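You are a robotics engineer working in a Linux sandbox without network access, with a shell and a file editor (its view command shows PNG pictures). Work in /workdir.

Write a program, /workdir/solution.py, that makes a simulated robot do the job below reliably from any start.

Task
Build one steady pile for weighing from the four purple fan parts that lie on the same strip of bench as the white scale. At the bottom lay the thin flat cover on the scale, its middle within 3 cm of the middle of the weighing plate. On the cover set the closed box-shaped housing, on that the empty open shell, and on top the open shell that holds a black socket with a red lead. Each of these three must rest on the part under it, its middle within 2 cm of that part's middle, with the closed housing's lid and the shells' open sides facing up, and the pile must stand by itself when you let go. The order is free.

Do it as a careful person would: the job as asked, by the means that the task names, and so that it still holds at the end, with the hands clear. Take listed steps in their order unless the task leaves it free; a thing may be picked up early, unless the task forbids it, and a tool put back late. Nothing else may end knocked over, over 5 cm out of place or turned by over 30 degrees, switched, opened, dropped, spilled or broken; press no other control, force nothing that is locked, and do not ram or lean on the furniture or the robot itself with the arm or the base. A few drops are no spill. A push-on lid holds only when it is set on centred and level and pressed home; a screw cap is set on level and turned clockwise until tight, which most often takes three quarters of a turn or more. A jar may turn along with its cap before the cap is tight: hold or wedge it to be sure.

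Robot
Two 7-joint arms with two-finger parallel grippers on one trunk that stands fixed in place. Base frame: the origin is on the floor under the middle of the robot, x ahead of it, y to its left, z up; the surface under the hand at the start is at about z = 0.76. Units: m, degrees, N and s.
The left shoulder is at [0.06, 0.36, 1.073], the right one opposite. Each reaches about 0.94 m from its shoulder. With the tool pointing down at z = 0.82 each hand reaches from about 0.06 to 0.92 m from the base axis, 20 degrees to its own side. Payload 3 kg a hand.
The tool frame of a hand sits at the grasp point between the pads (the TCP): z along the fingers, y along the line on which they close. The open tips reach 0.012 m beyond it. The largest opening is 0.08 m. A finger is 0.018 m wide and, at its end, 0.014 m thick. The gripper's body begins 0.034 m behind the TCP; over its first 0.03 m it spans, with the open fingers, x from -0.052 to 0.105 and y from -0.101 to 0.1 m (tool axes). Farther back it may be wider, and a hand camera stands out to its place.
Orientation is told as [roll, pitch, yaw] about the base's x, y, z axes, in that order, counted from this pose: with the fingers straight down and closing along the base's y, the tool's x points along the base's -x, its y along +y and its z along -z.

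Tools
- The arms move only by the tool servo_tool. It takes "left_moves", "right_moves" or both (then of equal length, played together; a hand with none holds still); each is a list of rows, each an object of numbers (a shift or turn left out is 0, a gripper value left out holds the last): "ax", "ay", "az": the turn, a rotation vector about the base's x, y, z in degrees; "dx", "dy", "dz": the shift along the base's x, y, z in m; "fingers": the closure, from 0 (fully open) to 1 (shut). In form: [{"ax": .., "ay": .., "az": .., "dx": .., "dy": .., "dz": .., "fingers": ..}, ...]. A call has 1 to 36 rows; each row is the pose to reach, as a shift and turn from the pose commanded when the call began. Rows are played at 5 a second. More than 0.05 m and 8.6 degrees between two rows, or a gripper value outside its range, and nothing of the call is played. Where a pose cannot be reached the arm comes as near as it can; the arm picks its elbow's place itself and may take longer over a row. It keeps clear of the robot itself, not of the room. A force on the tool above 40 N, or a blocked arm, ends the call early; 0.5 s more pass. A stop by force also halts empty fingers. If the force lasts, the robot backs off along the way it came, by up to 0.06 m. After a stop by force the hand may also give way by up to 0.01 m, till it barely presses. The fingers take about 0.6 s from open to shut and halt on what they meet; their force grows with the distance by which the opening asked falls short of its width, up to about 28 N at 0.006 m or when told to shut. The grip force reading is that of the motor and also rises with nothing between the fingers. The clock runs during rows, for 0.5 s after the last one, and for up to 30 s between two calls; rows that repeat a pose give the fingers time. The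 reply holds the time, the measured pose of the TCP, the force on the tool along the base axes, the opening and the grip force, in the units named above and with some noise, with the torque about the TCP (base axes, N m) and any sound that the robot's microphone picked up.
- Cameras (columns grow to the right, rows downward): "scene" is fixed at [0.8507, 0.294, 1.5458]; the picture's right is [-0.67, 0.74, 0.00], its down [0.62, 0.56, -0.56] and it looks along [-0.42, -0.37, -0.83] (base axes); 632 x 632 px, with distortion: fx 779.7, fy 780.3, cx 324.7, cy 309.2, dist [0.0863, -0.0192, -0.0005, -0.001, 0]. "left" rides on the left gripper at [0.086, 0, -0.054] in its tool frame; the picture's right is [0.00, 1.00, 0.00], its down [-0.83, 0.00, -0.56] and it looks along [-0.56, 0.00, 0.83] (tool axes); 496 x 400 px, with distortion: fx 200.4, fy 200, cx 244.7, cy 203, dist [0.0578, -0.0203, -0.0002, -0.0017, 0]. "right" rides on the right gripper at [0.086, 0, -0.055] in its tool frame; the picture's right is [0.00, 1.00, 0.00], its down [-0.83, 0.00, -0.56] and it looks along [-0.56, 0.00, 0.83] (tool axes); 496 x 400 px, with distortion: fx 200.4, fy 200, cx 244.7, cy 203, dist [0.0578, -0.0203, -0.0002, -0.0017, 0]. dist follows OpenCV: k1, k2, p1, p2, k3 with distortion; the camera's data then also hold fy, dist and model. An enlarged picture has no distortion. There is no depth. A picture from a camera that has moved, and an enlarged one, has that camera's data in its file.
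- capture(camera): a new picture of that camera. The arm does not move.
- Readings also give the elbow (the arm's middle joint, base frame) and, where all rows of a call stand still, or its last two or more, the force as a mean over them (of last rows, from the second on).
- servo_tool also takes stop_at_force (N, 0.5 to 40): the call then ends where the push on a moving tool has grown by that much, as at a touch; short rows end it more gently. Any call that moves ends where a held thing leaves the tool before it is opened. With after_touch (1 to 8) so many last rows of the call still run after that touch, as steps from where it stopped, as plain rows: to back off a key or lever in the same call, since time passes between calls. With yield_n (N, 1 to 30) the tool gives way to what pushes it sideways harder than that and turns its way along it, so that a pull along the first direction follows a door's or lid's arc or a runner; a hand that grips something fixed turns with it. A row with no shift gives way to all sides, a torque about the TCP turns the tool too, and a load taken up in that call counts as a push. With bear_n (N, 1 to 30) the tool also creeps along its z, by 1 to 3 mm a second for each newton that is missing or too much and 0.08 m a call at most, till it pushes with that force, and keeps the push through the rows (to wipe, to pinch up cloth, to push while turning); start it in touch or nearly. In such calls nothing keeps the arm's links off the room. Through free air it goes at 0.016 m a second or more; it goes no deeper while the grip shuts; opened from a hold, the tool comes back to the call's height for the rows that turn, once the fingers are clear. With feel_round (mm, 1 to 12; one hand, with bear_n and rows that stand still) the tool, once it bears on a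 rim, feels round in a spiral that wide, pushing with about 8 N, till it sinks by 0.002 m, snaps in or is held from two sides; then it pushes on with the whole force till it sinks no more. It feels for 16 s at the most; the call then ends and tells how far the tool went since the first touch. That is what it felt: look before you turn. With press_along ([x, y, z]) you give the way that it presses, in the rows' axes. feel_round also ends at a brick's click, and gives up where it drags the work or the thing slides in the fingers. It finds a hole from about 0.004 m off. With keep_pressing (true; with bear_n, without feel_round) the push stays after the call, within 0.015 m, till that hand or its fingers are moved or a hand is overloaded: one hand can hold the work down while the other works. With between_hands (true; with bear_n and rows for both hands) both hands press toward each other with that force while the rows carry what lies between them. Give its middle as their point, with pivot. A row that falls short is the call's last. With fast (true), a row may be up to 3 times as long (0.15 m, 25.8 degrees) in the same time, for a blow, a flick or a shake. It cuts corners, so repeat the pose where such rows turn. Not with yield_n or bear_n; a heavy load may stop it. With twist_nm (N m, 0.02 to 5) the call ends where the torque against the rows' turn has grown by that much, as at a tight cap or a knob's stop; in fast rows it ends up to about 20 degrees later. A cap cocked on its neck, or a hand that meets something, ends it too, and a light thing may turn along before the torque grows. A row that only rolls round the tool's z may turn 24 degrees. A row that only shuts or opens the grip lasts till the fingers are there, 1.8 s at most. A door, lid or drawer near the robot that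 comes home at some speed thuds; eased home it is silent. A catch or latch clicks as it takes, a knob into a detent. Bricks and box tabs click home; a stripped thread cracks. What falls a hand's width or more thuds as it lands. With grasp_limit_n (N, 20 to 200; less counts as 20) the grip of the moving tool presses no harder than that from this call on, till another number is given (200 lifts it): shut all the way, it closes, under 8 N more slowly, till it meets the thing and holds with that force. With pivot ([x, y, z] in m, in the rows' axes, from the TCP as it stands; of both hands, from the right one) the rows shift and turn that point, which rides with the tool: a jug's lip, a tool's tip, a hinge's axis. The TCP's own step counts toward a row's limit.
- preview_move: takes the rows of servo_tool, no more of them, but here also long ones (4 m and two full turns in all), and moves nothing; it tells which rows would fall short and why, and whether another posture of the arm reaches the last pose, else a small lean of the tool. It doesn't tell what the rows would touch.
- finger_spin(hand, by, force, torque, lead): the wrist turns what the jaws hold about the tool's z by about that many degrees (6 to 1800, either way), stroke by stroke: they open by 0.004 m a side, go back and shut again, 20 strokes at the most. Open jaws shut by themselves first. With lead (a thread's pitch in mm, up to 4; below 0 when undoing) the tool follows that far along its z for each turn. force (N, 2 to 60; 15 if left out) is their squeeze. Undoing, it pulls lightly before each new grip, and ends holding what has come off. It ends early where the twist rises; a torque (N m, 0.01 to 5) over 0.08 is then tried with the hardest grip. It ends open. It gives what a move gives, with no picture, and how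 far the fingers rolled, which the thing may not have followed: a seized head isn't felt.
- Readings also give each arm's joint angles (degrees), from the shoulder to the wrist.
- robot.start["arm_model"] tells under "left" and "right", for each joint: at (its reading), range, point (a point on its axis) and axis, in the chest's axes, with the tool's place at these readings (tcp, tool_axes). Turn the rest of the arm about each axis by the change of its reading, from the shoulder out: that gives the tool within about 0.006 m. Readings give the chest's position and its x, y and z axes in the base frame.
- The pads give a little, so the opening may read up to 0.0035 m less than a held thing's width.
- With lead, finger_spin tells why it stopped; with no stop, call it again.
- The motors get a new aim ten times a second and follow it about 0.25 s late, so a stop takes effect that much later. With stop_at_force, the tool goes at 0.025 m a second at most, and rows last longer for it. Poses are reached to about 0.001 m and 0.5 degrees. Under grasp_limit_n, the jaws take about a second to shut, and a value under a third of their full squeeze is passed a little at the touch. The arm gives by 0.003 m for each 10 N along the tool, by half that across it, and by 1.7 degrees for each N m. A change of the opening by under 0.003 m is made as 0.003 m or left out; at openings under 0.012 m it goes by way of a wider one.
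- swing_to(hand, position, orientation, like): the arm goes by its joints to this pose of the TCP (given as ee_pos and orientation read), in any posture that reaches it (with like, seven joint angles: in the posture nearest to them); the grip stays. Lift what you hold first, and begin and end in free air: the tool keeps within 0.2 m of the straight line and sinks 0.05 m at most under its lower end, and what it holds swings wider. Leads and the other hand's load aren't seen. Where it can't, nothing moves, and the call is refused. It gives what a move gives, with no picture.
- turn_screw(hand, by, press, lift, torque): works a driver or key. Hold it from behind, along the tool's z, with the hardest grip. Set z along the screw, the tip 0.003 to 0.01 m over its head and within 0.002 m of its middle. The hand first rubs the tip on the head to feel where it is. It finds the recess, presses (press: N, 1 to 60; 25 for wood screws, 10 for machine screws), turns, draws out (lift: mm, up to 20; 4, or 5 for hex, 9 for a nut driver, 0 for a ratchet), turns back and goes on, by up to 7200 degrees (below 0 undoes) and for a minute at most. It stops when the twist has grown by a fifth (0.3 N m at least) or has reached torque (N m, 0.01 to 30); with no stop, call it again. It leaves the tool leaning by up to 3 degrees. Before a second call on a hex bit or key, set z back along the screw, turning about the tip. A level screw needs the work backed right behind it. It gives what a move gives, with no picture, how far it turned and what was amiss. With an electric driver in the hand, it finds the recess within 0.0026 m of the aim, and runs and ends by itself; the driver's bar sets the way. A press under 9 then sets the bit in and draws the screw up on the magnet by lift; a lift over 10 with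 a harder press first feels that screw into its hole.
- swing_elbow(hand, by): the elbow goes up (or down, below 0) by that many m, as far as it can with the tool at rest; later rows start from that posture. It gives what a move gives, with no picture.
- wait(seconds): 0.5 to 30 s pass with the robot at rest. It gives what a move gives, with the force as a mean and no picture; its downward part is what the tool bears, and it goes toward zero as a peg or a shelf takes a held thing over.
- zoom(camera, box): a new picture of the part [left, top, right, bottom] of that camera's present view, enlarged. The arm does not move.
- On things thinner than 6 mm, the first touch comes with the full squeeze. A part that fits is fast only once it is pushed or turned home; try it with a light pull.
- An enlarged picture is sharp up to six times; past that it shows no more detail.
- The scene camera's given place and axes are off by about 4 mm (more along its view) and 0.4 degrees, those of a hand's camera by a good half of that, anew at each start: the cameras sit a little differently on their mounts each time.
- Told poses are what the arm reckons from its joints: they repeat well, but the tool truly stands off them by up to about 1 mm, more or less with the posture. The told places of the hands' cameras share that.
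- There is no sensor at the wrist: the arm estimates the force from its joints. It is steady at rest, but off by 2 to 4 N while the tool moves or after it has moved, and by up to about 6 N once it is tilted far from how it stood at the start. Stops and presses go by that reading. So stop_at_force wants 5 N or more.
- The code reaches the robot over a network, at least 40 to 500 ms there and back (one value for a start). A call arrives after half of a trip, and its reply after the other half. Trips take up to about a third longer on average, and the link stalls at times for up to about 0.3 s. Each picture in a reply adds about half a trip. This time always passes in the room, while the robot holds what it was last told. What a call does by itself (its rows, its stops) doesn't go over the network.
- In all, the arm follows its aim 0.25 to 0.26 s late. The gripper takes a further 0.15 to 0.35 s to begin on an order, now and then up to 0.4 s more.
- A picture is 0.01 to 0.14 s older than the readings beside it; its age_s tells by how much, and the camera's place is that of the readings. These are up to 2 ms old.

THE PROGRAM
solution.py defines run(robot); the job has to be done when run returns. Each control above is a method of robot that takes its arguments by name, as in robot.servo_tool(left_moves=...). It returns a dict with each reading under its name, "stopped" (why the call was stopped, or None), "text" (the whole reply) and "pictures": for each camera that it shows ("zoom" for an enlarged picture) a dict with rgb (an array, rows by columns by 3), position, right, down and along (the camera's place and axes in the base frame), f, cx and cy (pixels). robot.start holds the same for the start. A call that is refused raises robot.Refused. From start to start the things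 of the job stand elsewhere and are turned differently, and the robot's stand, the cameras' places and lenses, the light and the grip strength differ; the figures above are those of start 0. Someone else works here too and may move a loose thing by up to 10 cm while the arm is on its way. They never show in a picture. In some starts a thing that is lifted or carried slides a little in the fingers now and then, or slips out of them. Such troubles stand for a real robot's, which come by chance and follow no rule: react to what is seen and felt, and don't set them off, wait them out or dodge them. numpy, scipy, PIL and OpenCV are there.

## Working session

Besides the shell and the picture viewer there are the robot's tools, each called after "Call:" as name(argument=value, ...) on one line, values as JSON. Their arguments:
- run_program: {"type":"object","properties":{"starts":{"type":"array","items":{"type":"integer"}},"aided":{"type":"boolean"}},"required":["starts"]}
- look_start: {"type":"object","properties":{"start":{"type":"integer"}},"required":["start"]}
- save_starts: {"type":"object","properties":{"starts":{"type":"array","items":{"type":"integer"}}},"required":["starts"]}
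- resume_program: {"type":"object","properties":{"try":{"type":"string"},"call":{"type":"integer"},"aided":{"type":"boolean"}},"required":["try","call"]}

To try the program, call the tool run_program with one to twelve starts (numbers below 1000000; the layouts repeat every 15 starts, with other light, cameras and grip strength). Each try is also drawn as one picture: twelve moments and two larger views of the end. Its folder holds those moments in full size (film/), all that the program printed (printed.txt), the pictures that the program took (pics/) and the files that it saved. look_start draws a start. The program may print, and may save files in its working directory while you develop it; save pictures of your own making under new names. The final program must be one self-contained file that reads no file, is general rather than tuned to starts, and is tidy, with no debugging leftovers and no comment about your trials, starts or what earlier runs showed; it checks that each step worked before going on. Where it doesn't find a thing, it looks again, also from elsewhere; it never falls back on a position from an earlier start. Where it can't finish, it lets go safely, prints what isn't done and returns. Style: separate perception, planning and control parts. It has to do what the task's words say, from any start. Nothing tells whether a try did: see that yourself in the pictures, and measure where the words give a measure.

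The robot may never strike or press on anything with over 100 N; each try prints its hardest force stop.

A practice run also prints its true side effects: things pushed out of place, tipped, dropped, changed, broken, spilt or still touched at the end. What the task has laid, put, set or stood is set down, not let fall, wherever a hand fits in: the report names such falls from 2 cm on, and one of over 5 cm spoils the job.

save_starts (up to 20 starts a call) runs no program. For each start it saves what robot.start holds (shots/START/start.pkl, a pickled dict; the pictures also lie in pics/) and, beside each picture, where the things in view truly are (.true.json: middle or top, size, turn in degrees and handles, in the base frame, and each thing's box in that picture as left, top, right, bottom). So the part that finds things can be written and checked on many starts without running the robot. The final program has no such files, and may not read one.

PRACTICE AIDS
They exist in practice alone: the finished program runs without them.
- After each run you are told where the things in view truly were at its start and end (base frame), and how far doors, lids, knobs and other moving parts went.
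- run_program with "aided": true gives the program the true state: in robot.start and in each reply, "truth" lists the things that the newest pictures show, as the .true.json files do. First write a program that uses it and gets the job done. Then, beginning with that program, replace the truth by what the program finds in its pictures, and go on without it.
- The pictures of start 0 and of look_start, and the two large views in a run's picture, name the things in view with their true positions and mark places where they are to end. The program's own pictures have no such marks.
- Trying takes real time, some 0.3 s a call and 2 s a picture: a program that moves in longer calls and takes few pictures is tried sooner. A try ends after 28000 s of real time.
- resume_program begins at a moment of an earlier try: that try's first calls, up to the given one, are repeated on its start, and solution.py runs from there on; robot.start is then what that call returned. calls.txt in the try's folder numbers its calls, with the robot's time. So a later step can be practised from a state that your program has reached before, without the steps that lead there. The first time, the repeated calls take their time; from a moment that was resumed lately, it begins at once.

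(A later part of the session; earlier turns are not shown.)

Call:
run_program(starts=[16,22,29,30,31,32], aided=true)

```text
start 16: the program ran to its end; ended at 446 s after 221 calls; force stops 0; side effects: none; picture: runs/026_start16/film.png
truly, at the start (base frame, m): fan cover middle [0.513, 0.145, 0.763], turned 90.0 degrees; kitchen scale pan top [0.612, -0.05, 0.778], turned 90.0 degrees; closed fan shell middle [0.685, -0.22, 0.774], turned 90.0 degrees; fan shell middle [0.685, 0.12, 0.774], turned 90.0 degrees; fan cover middle [0.685, -0.221, 0.79], turned 90.0 degrees; wired fan shell middle [0.585, -0.31, 0.774], turned 90.0 degrees; belt speed dial middle [0.614, 0.415, 0.827], turned to 0.0 degrees (shut -60.0, open 60.0); belt direction switch middle [0.684, 0.412, 0.827], turned to 0.0 degrees (shut 0.0, open 60.0); socket lead middle [0.586, -0.312, 0.779], turned to -80.0 degrees (shut 0.0, open 105.0); charging socket middle [0.585, -0.286, 0.766], turned 90.0 degrees; belt mains switch middle [0.684, 0.478, 0.827], turned to 60.0 degrees (shut 0.0, open 60.0); belt stop button middle [0.618, 0.525, 0.825], slid to -0.0 (shut 0.0, open 0.004); kitchen scale middle [0.63, -0.05, 0.769], turned 90.0 degrees; kitchen scale tare button middle [0.716, 0.005, 0.779], slid to -0.0 (shut 0.0, open 0.002); belt start button middle [0.618, 0.575, 0.825], slid to -0.0 (shut 0.0, open 0.004); marker pen middle [0.665, -0.47, 0.769], turned 90.0 degrees
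truly, at the end (base frame, m): fan cover middle [0.616, -0.05, 0.781], turned 0.0 degrees; kitchen scale pan top [0.612, -0.05, 0.778], turned 90.0 degrees; closed fan shell middle [0.616, -0.05, 0.798], turned -180.0 degrees; fan shell middle [0.613, -0.05, 0.831], turned -180.0 degrees; fan cover middle [0.617, -0.05, 0.814], turned -180.0 degrees; wired fan shell middle [0.614, -0.052, 0.858], turned 91.0 degrees; charging socket middle [0.613, -0.028, 0.85], turned 91.0 degrees; socket lead middle [0.614, -0.054, 0.863], turned to -80.1 degrees (shut 0.0, open 105.0); small button middle [0.627, -0.032, 0.848], turned 91.0 degrees; kitchen scale tare button middle [0.716, 0.005, 0.779], slid to -0.0 (shut 0.0, open 0.002); kitchen scale middle [0.63, -0.05, 0.769], turned 90.0 degrees; belt speed dial middle [0.614, 0.415, 0.827], turned to 0.0 degrees (shut -60.0, open 60.0); marker pen middle [0.665, -0.47, 0.769], turned 90.0 degrees; belt direction switch middle [0.684, 0.412, 0.827], turned to 0.0 degrees (shut 0.0, open 60.0); belt mains switch middle [0.684, 0.478, 0.827], turned to 60.0 degrees (shut 0.0, open 60.0)
truly, parts that move: belt speed dial turns from -60 (shut) to 60 (open) degrees: 0 at the start, 0 to 0 on the way, 0 at the end; belt direction switch turns from 0 (shut) to 60 (open) degrees: 0 at the start, 0 to 0 on the way, 0 at the end; socket lead turns from 0 (shut) to 105 (open) degrees: -80 at the start, -80.1 to -80 on the way, -80.1 at the end; belt mains switch turns from 0 (shut) to 60 (open) degrees: 60 at the start, 60 to 60 on the way, 60 at the end; belt stop button slides from 0 (shut) to 4 (open) mm: -0 at the start, -0 to -0 on the way, -0 at the end; kitchen scale tare button slides from 0 (shut) to 2 (open) mm: -0 at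 the start, -0 to -0 on the way, -0 at the end; belt start button slides from 0 (shut) to 4 (open) mm: -0 at the start, -0 to -0 on the way, -0 at the end; pliers handle turns from 0 (shut) to 30 (open) degrees: 30 at the start, 30 to 30 on the way, 30 at the end
Setback: a move was stopped: stopped in row 8 (left hand): the held thing left the tool; the commanded pose is now the measured one
Setback: the part slipped out of the fingers
Setback: the empty shell is not where it was
Note: DROP empty shell 0.35
Setback: the empty shell slipped out of the fingers
Note: DROP empty shell 0.56
Setback: the empty shell slipped out of the fingers
The pile stands on the scale.

start 22: the program ran to its end; ended at 505 s after 252 calls; force stops 0; side effects: none; picture: runs/026_start22/film.png
truly, at the start (base frame, m): fan cover middle [0.528, 0.287, 0.763], turned 90.0 degrees; kitchen scale pan top [0.612, 0.0, 0.778], turned 90.0 degrees; closed fan shell middle [0.685, -0.17, 0.774], turned 90.0 degrees; fan shell middle [0.685, 0.17, 0.774], turned 90.0 degrees; fan cover middle [0.685, -0.171, 0.79], turned 90.0 degrees; wired fan shell middle [0.585, -0.26, 0.774], turned 90.0 degrees; belt speed dial middle [0.614, 0.465, 0.827], turned to 0.0 degrees (shut -60.0, open 60.0); belt direction switch middle [0.684, 0.462, 0.827], turned to 0.0 degrees (shut 0.0, open 60.0); belt mains switch middle [0.684, 0.528, 0.827], turned to 60.0 degrees (shut 0.0, open 60.0); belt stop button middle [0.618, 0.575, 0.825], slid to -0.0 (shut 0.0, open 0.004); socket lead middle [0.586, -0.262, 0.779], turned to -80.0 degrees (shut 0.0, open 105.0); charging socket middle [0.585, -0.236, 0.766], turned 90.0 degrees; small button middle [0.599, -0.24, 0.764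], turned 90.0 degrees; belt start button middle [0.618, 0.625, 0.825], slid to -0.0 (shut 0.0, open 0.004); marker pen middle [0.665, -0.42, 0.769], turned 90.0 degrees; kitchen scale tare button middle [0.716, 0.055, 0.779], slid to -0.0 (shut 0.0, open 0.002)
truly, at the end (base frame, m): fan cover middle [0.615, 0.007, 0.781], turned -1.0 degrees; kitchen scale pan top [0.614, -0.006, 0.778], turned 92.0 degrees; closed fan shell middle [0.612, 0.006, 0.798], turned 178.0 degrees; fan shell middle [0.612, 0.005, 0.831], turned 178.0 degrees; fan cover middle [0.613, 0.006, 0.814], turned 178.0 degrees; wired fan shell middle [0.61, 0.003, 0.858], turned 89.0 degrees; charging socket middle [0.61, 0.027, 0.85], turned 89.0 degrees; small button middle [0.624, 0.022, 0.848], turned 89.0 degrees; socket lead middle [0.611, 0.0, 0.861], turned to -85.6 degrees (shut 0.0, open 105.0); kitchen scale tare button middle [0.716, 0.052, 0.779], slid to -0.0 (shut 0.0, open 0.002); kitchen scale middle [0.632, -0.006, 0.769], turned 92.0 degrees; marker pen middle [0.665, -0.42, 0.769], turned 90.0 degrees; belt speed dial middle [0.614, 0.465, 0.827], turned to 0.0 degrees (shut -60.0, open 60.0); belt direction switch middle [0.684, 0.462, 0.827], turned to 0.0 degrees (shut 0.0, open 60.0); belt mains switch middle [0.684, 0.528, 0.827], turned to 60.0 degrees (shut 0.0, open 60.0)
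truly, parts that move: belt speed dial turns from -60 (shut) to 60 (open) degrees: 0 at the start, 0 to 0 on the way, 0 at the end; belt direction switch turns from 0 (shut) to 60 (open) degrees: 0 at the start, 0 to 0 on the way, 0 at the end; belt mains switch turns from 0 (shut) to 60 (open) degrees: 60 at the start, 60 to 60 on the way, 60 at the end; belt stop button slides from 0 (shut) to 4 (open) mm: -0 at the start, -0 to -0 on the way, -0 at the end; socket lead turns from 0 (shut) to 105 (open) degrees: -80 at the start, -85.6 to -80 on the way, -85.6 at the end; belt start button slides from 0 (shut) to 4 (open) mm: -0 at the start, -0 to -0 on the way, -0 at the end; kitchen scale tare button slides from 0 (shut) to 2 (open) mm: -0 at the start, -0 to -0 on the way, -0 at the end
Setback: the cover slipped out of the fingers
Note: DROP cover 0.37
Setback: the cover slipped out of the fingers
Note: DROP housing 0.59
Setback: the housing slipped out of the fingers
Note: DROP empty shell 0.63
Setback: the empty shell slipped out of the fingers
Note: DROP wired shell 0.49
Setback: the wired shell slipped out of the fingers
The pile stands on the scale.

start 29: the program ran to its end; ended at 617 s after 258 calls; force stops 0; side effects: none; picture: runs/026_start29/film.png
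truly, at the start (base frame, m): fan cover middle [0.506, 0.179, 0.763], turned 90.0 degrees; kitchen scale pan top [0.562, -0.05, 0.778], turned 90.0 degrees; closed fan shell middle [0.635, -0.22, 0.774], turned 90.0 degrees; fan shell middle [0.635, 0.12, 0.774], turned 90.0 degrees; fan cover middle [0.635, -0.222, 0.79], turned 90.0 degrees; wired fan shell middle [0.535, -0.31, 0.774], turned 90.0 degrees; belt speed dial middle [0.564, 0.415, 0.827], turned to 0.0 degrees (shut -60.0, open 60.0); belt direction switch middle [0.634, 0.412, 0.827], turned to 0.0 degrees (shut 0.0, open 60.0); socket lead middle [0.536, -0.312, 0.779], turned to -80.0 degrees (shut 0.0, open 105.0); charging socket middle [0.535, -0.287, 0.766], turned 90.0 degrees; small button middle [0.549, -0.291, 0.764], turned 90.0 degrees; belt mains switch middle [0.634, 0.478, 0.827], turned to 60.0 degrees (shut 0.0, open 60.0); kitchen scale tare button middle [0.666, 0.005, 0.779], slid to -0.0 (shut 0.0, open 0.002); belt stop button middle [0.568, 0.525, 0.825], slid to -0.0 (shut 0.0, open 0.004); kitchen scale middle [0.58, -0.05, 0.769], turned 90.0 degrees; belt start button middle [0.568, 0.575, 0.825], slid to -0.0 (shut 0.0, open 0.004)
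truly, at the end (base frame, m): fan cover middle [0.506, 0.179, 0.763], turned 90.0 degrees; kitchen scale pan top [0.562, -0.05, 0.778], turned 90.0 degrees; closed fan shell middle [0.635, -0.22, 0.774], turned 90.0 degrees; fan shell middle [0.635, 0.12, 0.774], turned 90.0 degrees; fan cover middle [0.635, -0.222, 0.79], turned 90.0 degrees; wired fan shell middle [0.535, -0.31, 0.774], turned 90.0 degrees; kitchen scale middle [0.58, -0.05, 0.769], turned 90.0 degrees; kitchen scale tare button middle [0.666, 0.005, 0.779], slid to -0.0 (shut 0.0, open 0.002); socket lead middle [0.536, -0.312, 0.779], turned to -80.0 degrees (shut 0.0, open 105.0); charging socket middle [0.535, -0.287, 0.766], turned 90.0 degrees; small button middle [0.549, -0.291, 0.764], turned 90.0 degrees; marker pen middle [0.615, -0.47, 0.769], turned 90.0 degrees; belt speed dial middle [0.564, 0.415, 0.827], turned to 0.0 degrees (shut -60.0, open 60.0); belt direction switch middle [0.634, 0.412, 0.827], turned to 0.0 degrees (shut 0.0, open 60.0); belt mains switch middle [0.634, 0.478, 0.827], turned to 60.0 degrees (shut 0.0, open 60.0); belt stop button middle [0.568, 0.525, 0.825], slid to -0.0 (shut 0.0, open 0.004)
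truly, parts that move: belt speed dial turns from -60 (shut) to 60 (open) degrees: 0 at the start, 0 to 0 on the way, 0 at the end; belt direction switch turns from 0 (shut) to 60 (open) degrees: 0 at the start, 0 to 0 on the way, 0 at the end; socket lead turns from 0 (shut) to 105 (open) degrees: -80 at the start, -80 to -80 on the way, -80 at the end; belt mains switch turns from 0 (shut) to 60 (open) degrees: 60 at the start, 60 to 60 on the way, 60 at the end; kitchen scale tare button slides from 0 (shut) to 2 (open) mm: -0 at the start, -0 to -0 on the way, -0 at the end; belt stop button slides from 0 (shut) to 4 (open) mm: -0 at the start, -0 to -0 on the way, -0 at the end; belt start button slides from 0 (shut) to 4 (open) mm: -0 at the start, -0 to -0 on the way, -0 at the end
Setback: could not find the housing
Setback: could not find the housing
Setback: could not find the housing
Setback: could not find the housing
Setback: could not find the housing
Setback: could not find the housing
Setback: could not find the housing
Setback: could not find the housing
Not done: laying the cover, laying the housing, laying the empty shell, laying the wired shell

start 30: the program ran to its end; ended at 603 s after 293 calls; force stops 0; side effects: none; picture: runs/026_start30/film.png
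truly, at the start (base frame, m): fan cover middle [0.541, 0.235, 0.763], turned 90.0 degrees; kitchen scale pan top [0.562, 0.0, 0.778], turned 90.0 degrees; closed fan shell middle [0.635, -0.17, 0.774], turned 90.0 degrees; fan shell middle [0.635, 0.17, 0.774], turned 90.0 degrees; fan cover middle [0.635, -0.172, 0.79], turned 90.0 degrees; wired fan shell middle [0.535, -0.26, 0.774], turned 90.0 degrees; socket lead middle [0.536, -0.262, 0.779], turned to -80.0 degrees (shut 0.0, open 105.0); charging socket middle [0.535, -0.237, 0.766], turned 90.0 degrees; small button middle [0.549, -0.241, 0.764], turned 90.0 degrees; belt speed dial middle [0.564, 0.465, 0.827], turned to 0.0 degrees (shut -60.0, open 60.0); belt direction switch middle [0.634, 0.462, 0.827], turned to 0.0 degrees (shut 0.0, open 60.0); marker pen middle [0.615, -0.42, 0.769], turned 90.0 degrees; kitchen scale middle [0.58, 0.0, 0.769], turned 90.0 degrees; belt mains switch middle [0.634, 0.528, 0.827], turned to 60.0 degrees (shut 0.0, open 60.0); kitchen scale tare button middle [0.666, 0.055, 0.779], slid to -0.0 (shut 0.0, open 0.002); belt stop button middle [0.568, 0.575, 0.825], slid to -0.0 (shut 0.0, open 0.004)
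truly, at the end (base frame, m): fan cover middle [0.566, -0.001, 0.781], turned -1.0 degrees; kitchen scale pan top [0.562, 0.0, 0.778], turned 90.0 degrees; closed fan shell middle [0.565, 0.001, 0.798], turned 179.0 degrees; fan shell middle [0.568, 0.001, 0.831], turned 179.0 degrees; fan cover middle [0.566, 0.001, 0.814], turned 179.0 degrees; wired fan shell middle [0.569, 0.0, 0.858], turned 89.0 degrees; charging socket middle [0.57, 0.024, 0.85], turned 89.0 degrees; small button middle [0.583, 0.02, 0.848], turned 89.0 degrees; socket lead middle [0.57, -0.003, 0.859], turned to -88.2 degrees (shut 0.0, open 105.0); kitchen scale tare button middle [0.666, 0.055, 0.779], slid to -0.0 (shut 0.0, open 0.002); kitchen scale middle [0.58, 0.0, 0.769], turned 90.0 degrees; belt speed dial middle [0.564, 0.465, 0.827], turned to 0.0 degrees (shut -60.0, open 60.0); marker pen middle [0.615, -0.42, 0.769], turned 90.0 degrees; belt direction switch middle [0.634, 0.462, 0.827], turned to 0.0 degrees (shut 0.0, open 60.0); belt mains switch middle [0.634, 0.528, 0.827], turned to 60.0 degrees (shut 0.0, open 60.0)
truly, parts that move: socket lead turns from 0 (shut) to 105 (open) degrees: -80 at the start, -88.2 to -80 on the way, -88.2 at the end; belt speed dial turns from -60 (shut) to 60 (open) degrees: 0 at the start, 0 to 0 on the way, 0 at the end; belt direction switch turns from 0 (shut) to 60 (open) degrees: 0 at the start, 0 to 0 on the way, 0 at the end; belt mains switch turns from 0 (shut) to 60 (open) degrees: 60 at the start, 60 to 60 on the way, 60 at the end; kitchen scale tare button slides from 0 (shut) to 2 (open) mm: -0 at the start, -0 to -0 on the way, -0 at the end; belt stop button slides from 0 (shut) to 4 (open) mm: -0 at the start, -0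 to -0 on the way, -0 at the end
Note: DROP cover 0.46
Setback: the cover slipped out of the fingers
Setback: the grip on the cover failed
Note: DROP cover 0.56
Setback: the cover slipped out of the fingers
Setback: a move was stopped: stopped in row 5 (right hand): the held thing left the tool; the commanded pose is now the measured one
Note: DROP housing 0.45
Setback: the housing slipped out of the fingers
Note: DROP housing 0.4
Setback: the housing slipped out of the fingers
Setback: the wired shell slipped out of the fingers
The pile stands on the scale.

start 31: the program ran to its end; ended at 433 s after 210 calls; force stops 0; side effects: none; picture: runs/026_start31/film.png
truly, at the start (base frame, m): fan cover middle [0.513, 0.145, 0.763], turned 90.0 degrees; kitchen scale pan top [0.612, -0.05, 0.778], turned 90.0 degrees; closed fan shell middle [0.685, -0.22, 0.774], turned 90.0 degrees; fan shell middle [0.685, 0.12, 0.774], turned 90.0 degrees; fan cover middle [0.685, -0.221, 0.79], turned 90.0 degrees; wired fan shell middle [0.585, -0.31, 0.774], turned 90.0 degrees; socket lead middle [0.586, -0.312, 0.779], turned to -80.0 degrees (shut 0.0, open 105.0); charging socket middle [0.585, -0.286, 0.766], turned 90.0 degrees; small button middle [0.599, -0.29, 0.764], turned 90.0 degrees; kitchen scale middle [0.63, -0.05, 0.769], turned 90.0 degrees; belt speed dial middle [0.614, 0.415, 0.827], turned to 0.0 degrees (shut -60.0, open 60.0); belt direction switch middle [0.684, 0.412, 0.827], turned to 0.0 degrees (shut 0.0, open 60.0); kitchen scale tare button middle [0.716, 0.005, 0.779], slid to -0.0 (shut 0.0, open 0.002); marker pen middle [0.665, -0.47, 0.769], turned 90.0 degrees; belt mains switch middle [0.684, 0.478, 0.827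], turned to 60.0 degrees (shut 0.0, open 60.0); belt stop button middle [0.618, 0.525, 0.825], slid to -0.0 (shut 0.0, open 0.004)
truly, at the end (base frame, m): fan cover middle [0.616, -0.05, 0.781], turned -1.0 degrees; kitchen scale pan top [0.612, -0.05, 0.778], turned 90.0 degrees; closed fan shell middle [0.617, -0.051, 0.798], turned 179.0 degrees; fan shell middle [0.618, -0.052, 0.831], turned 179.0 degrees; fan cover middle [0.618, -0.051, 0.814], turned 179.0 degrees; wired fan shell middle [0.619, -0.052, 0.858], turned 89.0 degrees; charging socket middle [0.619, -0.029, 0.85], turned 89.0 degrees; socket lead middle [0.62, -0.055, 0.86], turned to -86.0 degrees (shut 0.0, open 105.0); small button middle [0.633, -0.033, 0.848], turned 89.0 degrees; kitchen scale tare button middle [0.716, 0.005, 0.779], slid to -0.0 (shut 0.0, open 0.002); kitchen scale middle [0.63, -0.05, 0.769], turned 90.0 degrees; belt speed dial middle [0.614, 0.415, 0.827], turned to 0.0 degrees (shut -60.0, open 60.0); marker pen middle [0.665, -0.47, 0.769], turned 90.0 degrees; belt direction switch middle [0.684, 0.412, 0.827], turned to 0.0 degrees (shut 0.0, open 60.0); belt mains switch middle [0.684, 0.478, 0.827], turned to 60.0 degrees (shut 0.0, open 60.0)
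truly, parts that move: socket lead turns from 0 (shut) to 105 (open) degrees: -80 at the start, -86 to -80 on the way, -86 at the end; belt speed dial turns from -60 (shut) to 60 (open) degrees: 0 at the start, 0 to 0 on the way, 0 at the end; belt direction switch turns from 0 (shut) to 60 (open) degrees: 0 at the start, 0 to 0 on the way, 0 at the end; kitchen scale tare button slides from 0 (shut) to 2 (open) mm: -0 at the start, -0 to -0 on the way, -0 at the end; belt mains switch turns from 0 (shut) to 60 (open) degrees: 60 at the start, 60 to 60 on the way, 60 at the end; belt stop button slides from 0 (shut) to 4 (open) mm: -0 at the start, -0 to -0 on the way, -0 at the end
Note: DROP cover 0.36
Setback: the cover slipped out of the fingers
Note: DROP housing 0.57
Setback: the housing slipped out of the fingers
Note: DROP empty shell 0.56
Setback: the empty shell slipped out of the fingers
Note: DROP wired shell 0.62
Setback: the wired shell slipped out of the fingers
The pile stands on the scale.

start 32: the program ran to its end; ended at 430 s after 200 calls; force stops 0; side effects: none; picture: runs/026_start32/film.png
truly, at the start (base frame, m): fan cover middle [0.562, 0.143, 0.763], turned 90.0 degrees; kitchen scale pan top [0.662, -0.05, 0.778], turned 90.0 degrees; closed fan shell middle [0.735, -0.22, 0.774], turned 90.0 degrees; fan shell middle [0.735, 0.12, 0.774], turned 90.0 degrees; fan cover middle [0.735, -0.221, 0.79], turned 90.0 degrees; wired fan shell middle [0.635, -0.31, 0.774], turned 90.0 degrees; belt speed dial middle [0.664, 0.415, 0.827], turned to 0.0 degrees (shut -60.0, open 60.0); belt direction switch middle [0.734, 0.412, 0.827], turned to 0.0 degrees (shut 0.0, open 60.0); socket lead middle [0.636,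 -0.312, 0.779], turned to -80.0 degrees (shut 0.0, open 105.0); charging socket middle [0.635, -0.286, 0.766], turned 90.0 degrees; belt mains switch middle [0.734, 0.478, 0.827], turned to 60.0 degrees (shut 0.0, open 60.0); small button middle [0.649, -0.29, 0.764], turned 90.0 degrees; kitchen scale tare button middle [0.766, 0.005, 0.779], slid to -0.0 (shut 0.0, open 0.002); belt stop button middle [0.668, 0.525, 0.825], slid to -0.0 (shut 0.0, open 0.004); kitchen scale middle [0.68, -0.05, 0.769], turned 90.0 degrees; belt start button middle [0.668, 0.575, 0.825], slid to -0.0 (shut 0.0, open 0.004)
truly, at the end (base frame, m): fan cover middle [0.67, -0.05, 0.781], turned 1.0 degrees; kitchen scale pan top [0.662, -0.05, 0.778], turned 90.0 degrees; closed fan shell middle [0.669, -0.051, 0.798], turned -178.0 degrees; fan shell middle [0.668, -0.053, 0.831], turned -179.0 degrees; fan cover middle [0.67, -0.051, 0.814], turned -178.0 degrees; wired fan shell middle [0.669, -0.054, 0.858], turned 92.0 degrees; charging socket middle [0.668, -0.031, 0.85], turned 92.0 degrees; socket lead middle [0.67, -0.057, 0.863], turned to -80.1 degrees (shut 0.0, open 105.0); small button middle [0.682, -0.034, 0.848], turned 92.0 degrees; kitchen scale tare button middle [0.766, 0.005, 0.779], slid to -0.0 (shut 0.0, open 0.002); kitchen scale middle [0.68, -0.05, 0.769], turned 90.0 degrees; belt speed dial middle [0.664, 0.415, 0.827], turned to 0.0 degrees (shut -60.0, open 60.0); marker pen middle [0.715, -0.47, 0.769], turned 90.0 degrees; belt direction switch middle [0.734, 0.412, 0.827], turned to 0.0 degrees (shut 0.0, open 60.0); belt mains switch middle [0.734, 0.478, 0.827], turned to 60.0 degrees (shut 0.0, open 60.0)
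truly, parts that move: belt speed dial turns from -60 (shut) to 60 (open) degrees: 0 at the start, 0 to 0 on the way, 0 at the end; belt direction switch turns from 0 (shut) to 60 (open) degrees: 0 at the start, 0 to 0 on the way, 0 at the end; socket lead turns from 0 (shut) to 105 (open) degrees: -80 at the start, -80.1 to -80 on the way, -80.1 at the end; belt mains switch turns from 0 (shut) to 60 (open) degrees: 60 at the start, 60 to 60 on the way, 60 at the end; kitchen scale tare button slides from 0 (shut) to 2 (open) mm: -0 at the start, -0 to -0 on the way, -0 at the end; belt stop button slides from 0 (shut) to 4 (open) mm: -0 at the start, -0 to -0 on the way, -0 at the end; belt start button slides from 0 (shut) to 4 (open) mm: -0 at the start, -0 to -0 on the way, -0 at the end
Note: DROP cover 0.47
Setback: the cover slipped out of the fingers
Note: DROP housing 0.56
Setback: the housing slipped out of the fingers
Note: DROP empty shell 0.46
Setback: the empty shell slipped out of the fingers
The pile stands on the scale.
```

```bash
cd /workdir; ls; cat runs/026_start29/dbg.txt | head -80; cat runs/026_start29/printed.txt | head -40; ls runs/026_start29 runs/026_start29/pics | head -60
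```

```text
aided1.py
all.py
bak
col.py
col2.py
collect.py
ctl_dev.py
db.sh
dev.py
dev_run.py
e1.py
e2.py
ed.py
meas.py
meas2.py
mk.sh
mkfinal.sh
pics
runs
sheet.py
shots
solution.py
src
start0
t1.py
t10.py
t2.py
t3.py
t4.py
t5.py
t6.py
t7.py
t8.py
t9.py
v
x_drop.py
x_flip.py
x_inspect.py
x_reach.py
   scale 0.57 [0.52, 0.0]
   identify [('cover', 27.9, 1, 90), ('cover', 26.8, 166, 90), ('cover', 20.3, 166, -90), ('cover', 19.3, 15, -90)]
   confirm cover 0.96 [ -0. -15.  30.]
   confirm cover 0.94 [ 0.  1. -1.]
   confirm cover 1.00 [ 5. 11. 30.]
   identify [('cover', 27.0, 174, 90), ('cover', 19.1, 175, -90), ('housing', 9.5, 77, -89)]
   confirm cover 0.96 [  0. -11.   2.]
   confirm cover 0.72 [-23.   5.  27.]
   confirm cover 0.99 [-0.  2.  2.]
   identify [('cover', 25.9, 169, 90), ('cover', 24.7, 12, 90), ('cover', 19.3, 13, -90), ('cover', 18.9, 168, -89)]
   confirm cover 0.84 [ 0. -0.  0.]
   found cover [ 0.535 -0.317  0.769] [-3.708 -0.976 24.199]
   identify [('empty shell', 14.2, 180, 90), ('wired shell', 14.2, 180, 90), ('housing', 12.5, 179, 90), ('housing', 7.7, 179, -89)]
   confirm empty shell 0.66 [  0.   2. -16.]
   identify [('empty shell', 14.2, 180, 90), ('wired shell', 14.2, 180, 90), ('housing', 12.5, 179, 90), ('housing', 7.7, 179, -89)]
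   confirm empty shell 0.56 [ 1.  1. -2.]
   found empty shell None [0. 0. 0.]
   identify [('empty shell', 31.2, 176, 91), ('wired shell', 31.2, 176, 91), ('cover', 27.3, 163, 90), ('cover', 26.0, 11, 89)]
   confirm empty shell 0.80 [-0. -0.  0.]
   found empty shell [ 0.634 -0.219  0.769] [-3.708 -0.976 24.199]
   identify [('wired shell', 36.5, 0, 90), ('housing', 34.0, 0, 90), ('housing', 33.0, 180, 90), ('wired shell', 30.2, 180, 90)]
   confirm wired shell 1.00 [-1.  2.  3.]
   confirm wired shell 0.99 [ 0. -0.  0.]
   confirm wired shell 1.00 [ 0. -0.  1.]
   identify [('wired shell', 36.2, 0, 90), ('housing', 33.4, 0, 90), ('wired shell', 30.0, 180, 90), ('wired shell', 29.1, 4, -90)]
   confirm wired shell 1.00 [0. 1. 2.]
   confirm wired shell 0.99 [ 1.  0. -1.]
   confirm wired shell 1.00 [-0. -0. -0.]
   identify [('wired shell', 36.1, 0, 90), ('housing', 33.3, 0, 90), ('wired shell', 29.9, 180, 90), ('wired shell', 29.1, 4, -90)]
   confirm wired shell 1.00 [-0.  0.  0.]
   found wired shell [0.635 0.12  0.774] [ 0.49  -0.442  1.727]
   scale 0.47 [0.43, 0.0]
   confirm wired shell 1.00 [ 2. -3. -5.]
   confirm cover 0.96 [5. 2. 4.]
   confirm empty shell 0.99 [ 2. -5.  1.]
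   identify [('housing', 10.8, 179, 90), ('housing', 7.5, 180, -90), ('housing', -9.5, 87, -123), ('housing', -9.9, 75, 97)]
   confirm housing 0.55 [ 0.  0. -0.]
   found housing None [ 0.49  -0.442  1.727]
   scale 0.45 [-0.04, 0.01]
   scale 0.48 [0.46, 0.01]
   confirm wired shell 0.88 [-1.  3. -3.]
   confirm cover 1.00 [-7.  2.  6.]
   confirm empty shell 0.99 [-2. -1. -4.]
   identify [('housing', 10.4, 179, 90), ('housing', 7.0, 179, -90), ('housing', -10.2, 90, -174), ('housing', -10.5, 80, 104)]
   confirm housing 0.53 [-0.  0. -0.]
   found housing None [ 0.49  -0.442  1.727]
Setback: could not find the housing
   scale 0.48 [0.39, 0.01]
   confirm wired shell 0.94 [-0. -0. -2.]
   confirm cover 0.98 [3. 6. 8.]
   confirm empty shell 0.93 [ 1.  4. -3.]
   identify [('housing', 10.4, 180, 90), ('housing', 7.1, 179, -89), ('housing', -10.3, 90, -172), ('housing', -10.4, 80, 104)]
   confirm housing 0.54 [ 0.  0. -0.]
   found housing None [ 0.49  -0.442  1.727]
   scale 0.5 [0.46, 0.0]
   confirm wired shell 1.00 [ 1. -2. -5.]
   confirm cover 0.96 [ 4. -7.  5.]
   confirm empty shell 0.99 [ 1. -3.  1.]
   identify [('housing', 12.3, 179, 90), ('housing', 7.4, 180, -90), ('housing', -8.5, 87, -122), ('housing', -10.2, 78, 98)]
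   confirm housing 0.55 [ 0.  0. -0.]
   found housing None [ 0.49  -0.442  1.727]
   scale 0.45 [-0.03, 0.0]
   scale 0.48 [0.45, 0.01]
   confirm wired shell 0.89 [-0.  3. -3.]
   confirm cover 1.00 [-7.  2.  5.]
   confirm empty shell 0.99 [-2. -1. -4.]
   identify [('housing', 10.4, 180, 90), ('housing', 7.0, 179, -90), ('housing', -10.2, 90, -164), ('housing', -10.3, 80, 102)]
   confirm housing 0.54 [ 0.  0. -0.]
   found housing None [ 0.49  -0.442  1.727]
Setback: could not find the housing
   scale 0.49 [0.42, 0.0]
   confirm wired shell 0.94 [-0. -0. -2.]
   confirm cover 0.98 [3. 5. 7.]
   confirm empty shell 0.86 [ 2.  4. -4.]
   identify [('housing', 10.3, 179, 90), ('housing', 6.8, 179, -90), ('housing', -8.7, 87, -124), ('housing', -10.4, 80, 103)]
   confirm housing 0.53 [-0.  0. -0.]
   found housing None [ 0.49  -0.442  1.727]
   scale 0.51 [0.45, 0.0]
   confirm wired shell 1.00 [ 1. -3. -6.]
   confirm cover 0.96 [ 4. -7.  4.]
Setback: could not find the housing
Setback: could not find the housing
Setback: could not find the housing
Setback: could not find the housing
Setback: could not find the housing
Setback: could not find the housing
Setback: could not find the housing
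Setback: could not find the housing
Not done: laying the cover, laying the housing, laying the empty shell, laying the wired shell
runs/026_start29:
calls.txt
dbg.txt
film
film.png
log.pkl
moves.txt
pics
printed.txt
solution.py

runs/026_start29/pics:
000_left.json
000_left.png
000_right.json
000_right.png
000_scene.json
000_scene.png
002_left.json
002_left.png
003_right.json
003_right.png
006_zoom.json
006_zoom.png
008_zoom.json
008_zoom.png
011_zoom.json
011_zoom.png
014_zoom.json
014_zoom.png
016_zoom.json
016_zoom.png
019_zoom.json
019_zoom.png
022_zoom.json
022_zoom.png
024_zoom.json
024_zoom.png
027_zoom.json
027_zoom.png
030_zoom.json
030_zoom.png
032_zoom.json
032_zoom.png
035_zoom.json
035_zoom.png
038_left.json
038_left.png
039_right.json
039_right.png
041_zoom.json
041_zoom.png
044_zoom.json
044_zoom.png
046_zoom.json
046_zoom.png
049_left.json
049_left.png
050_right.json
050_right.png
```

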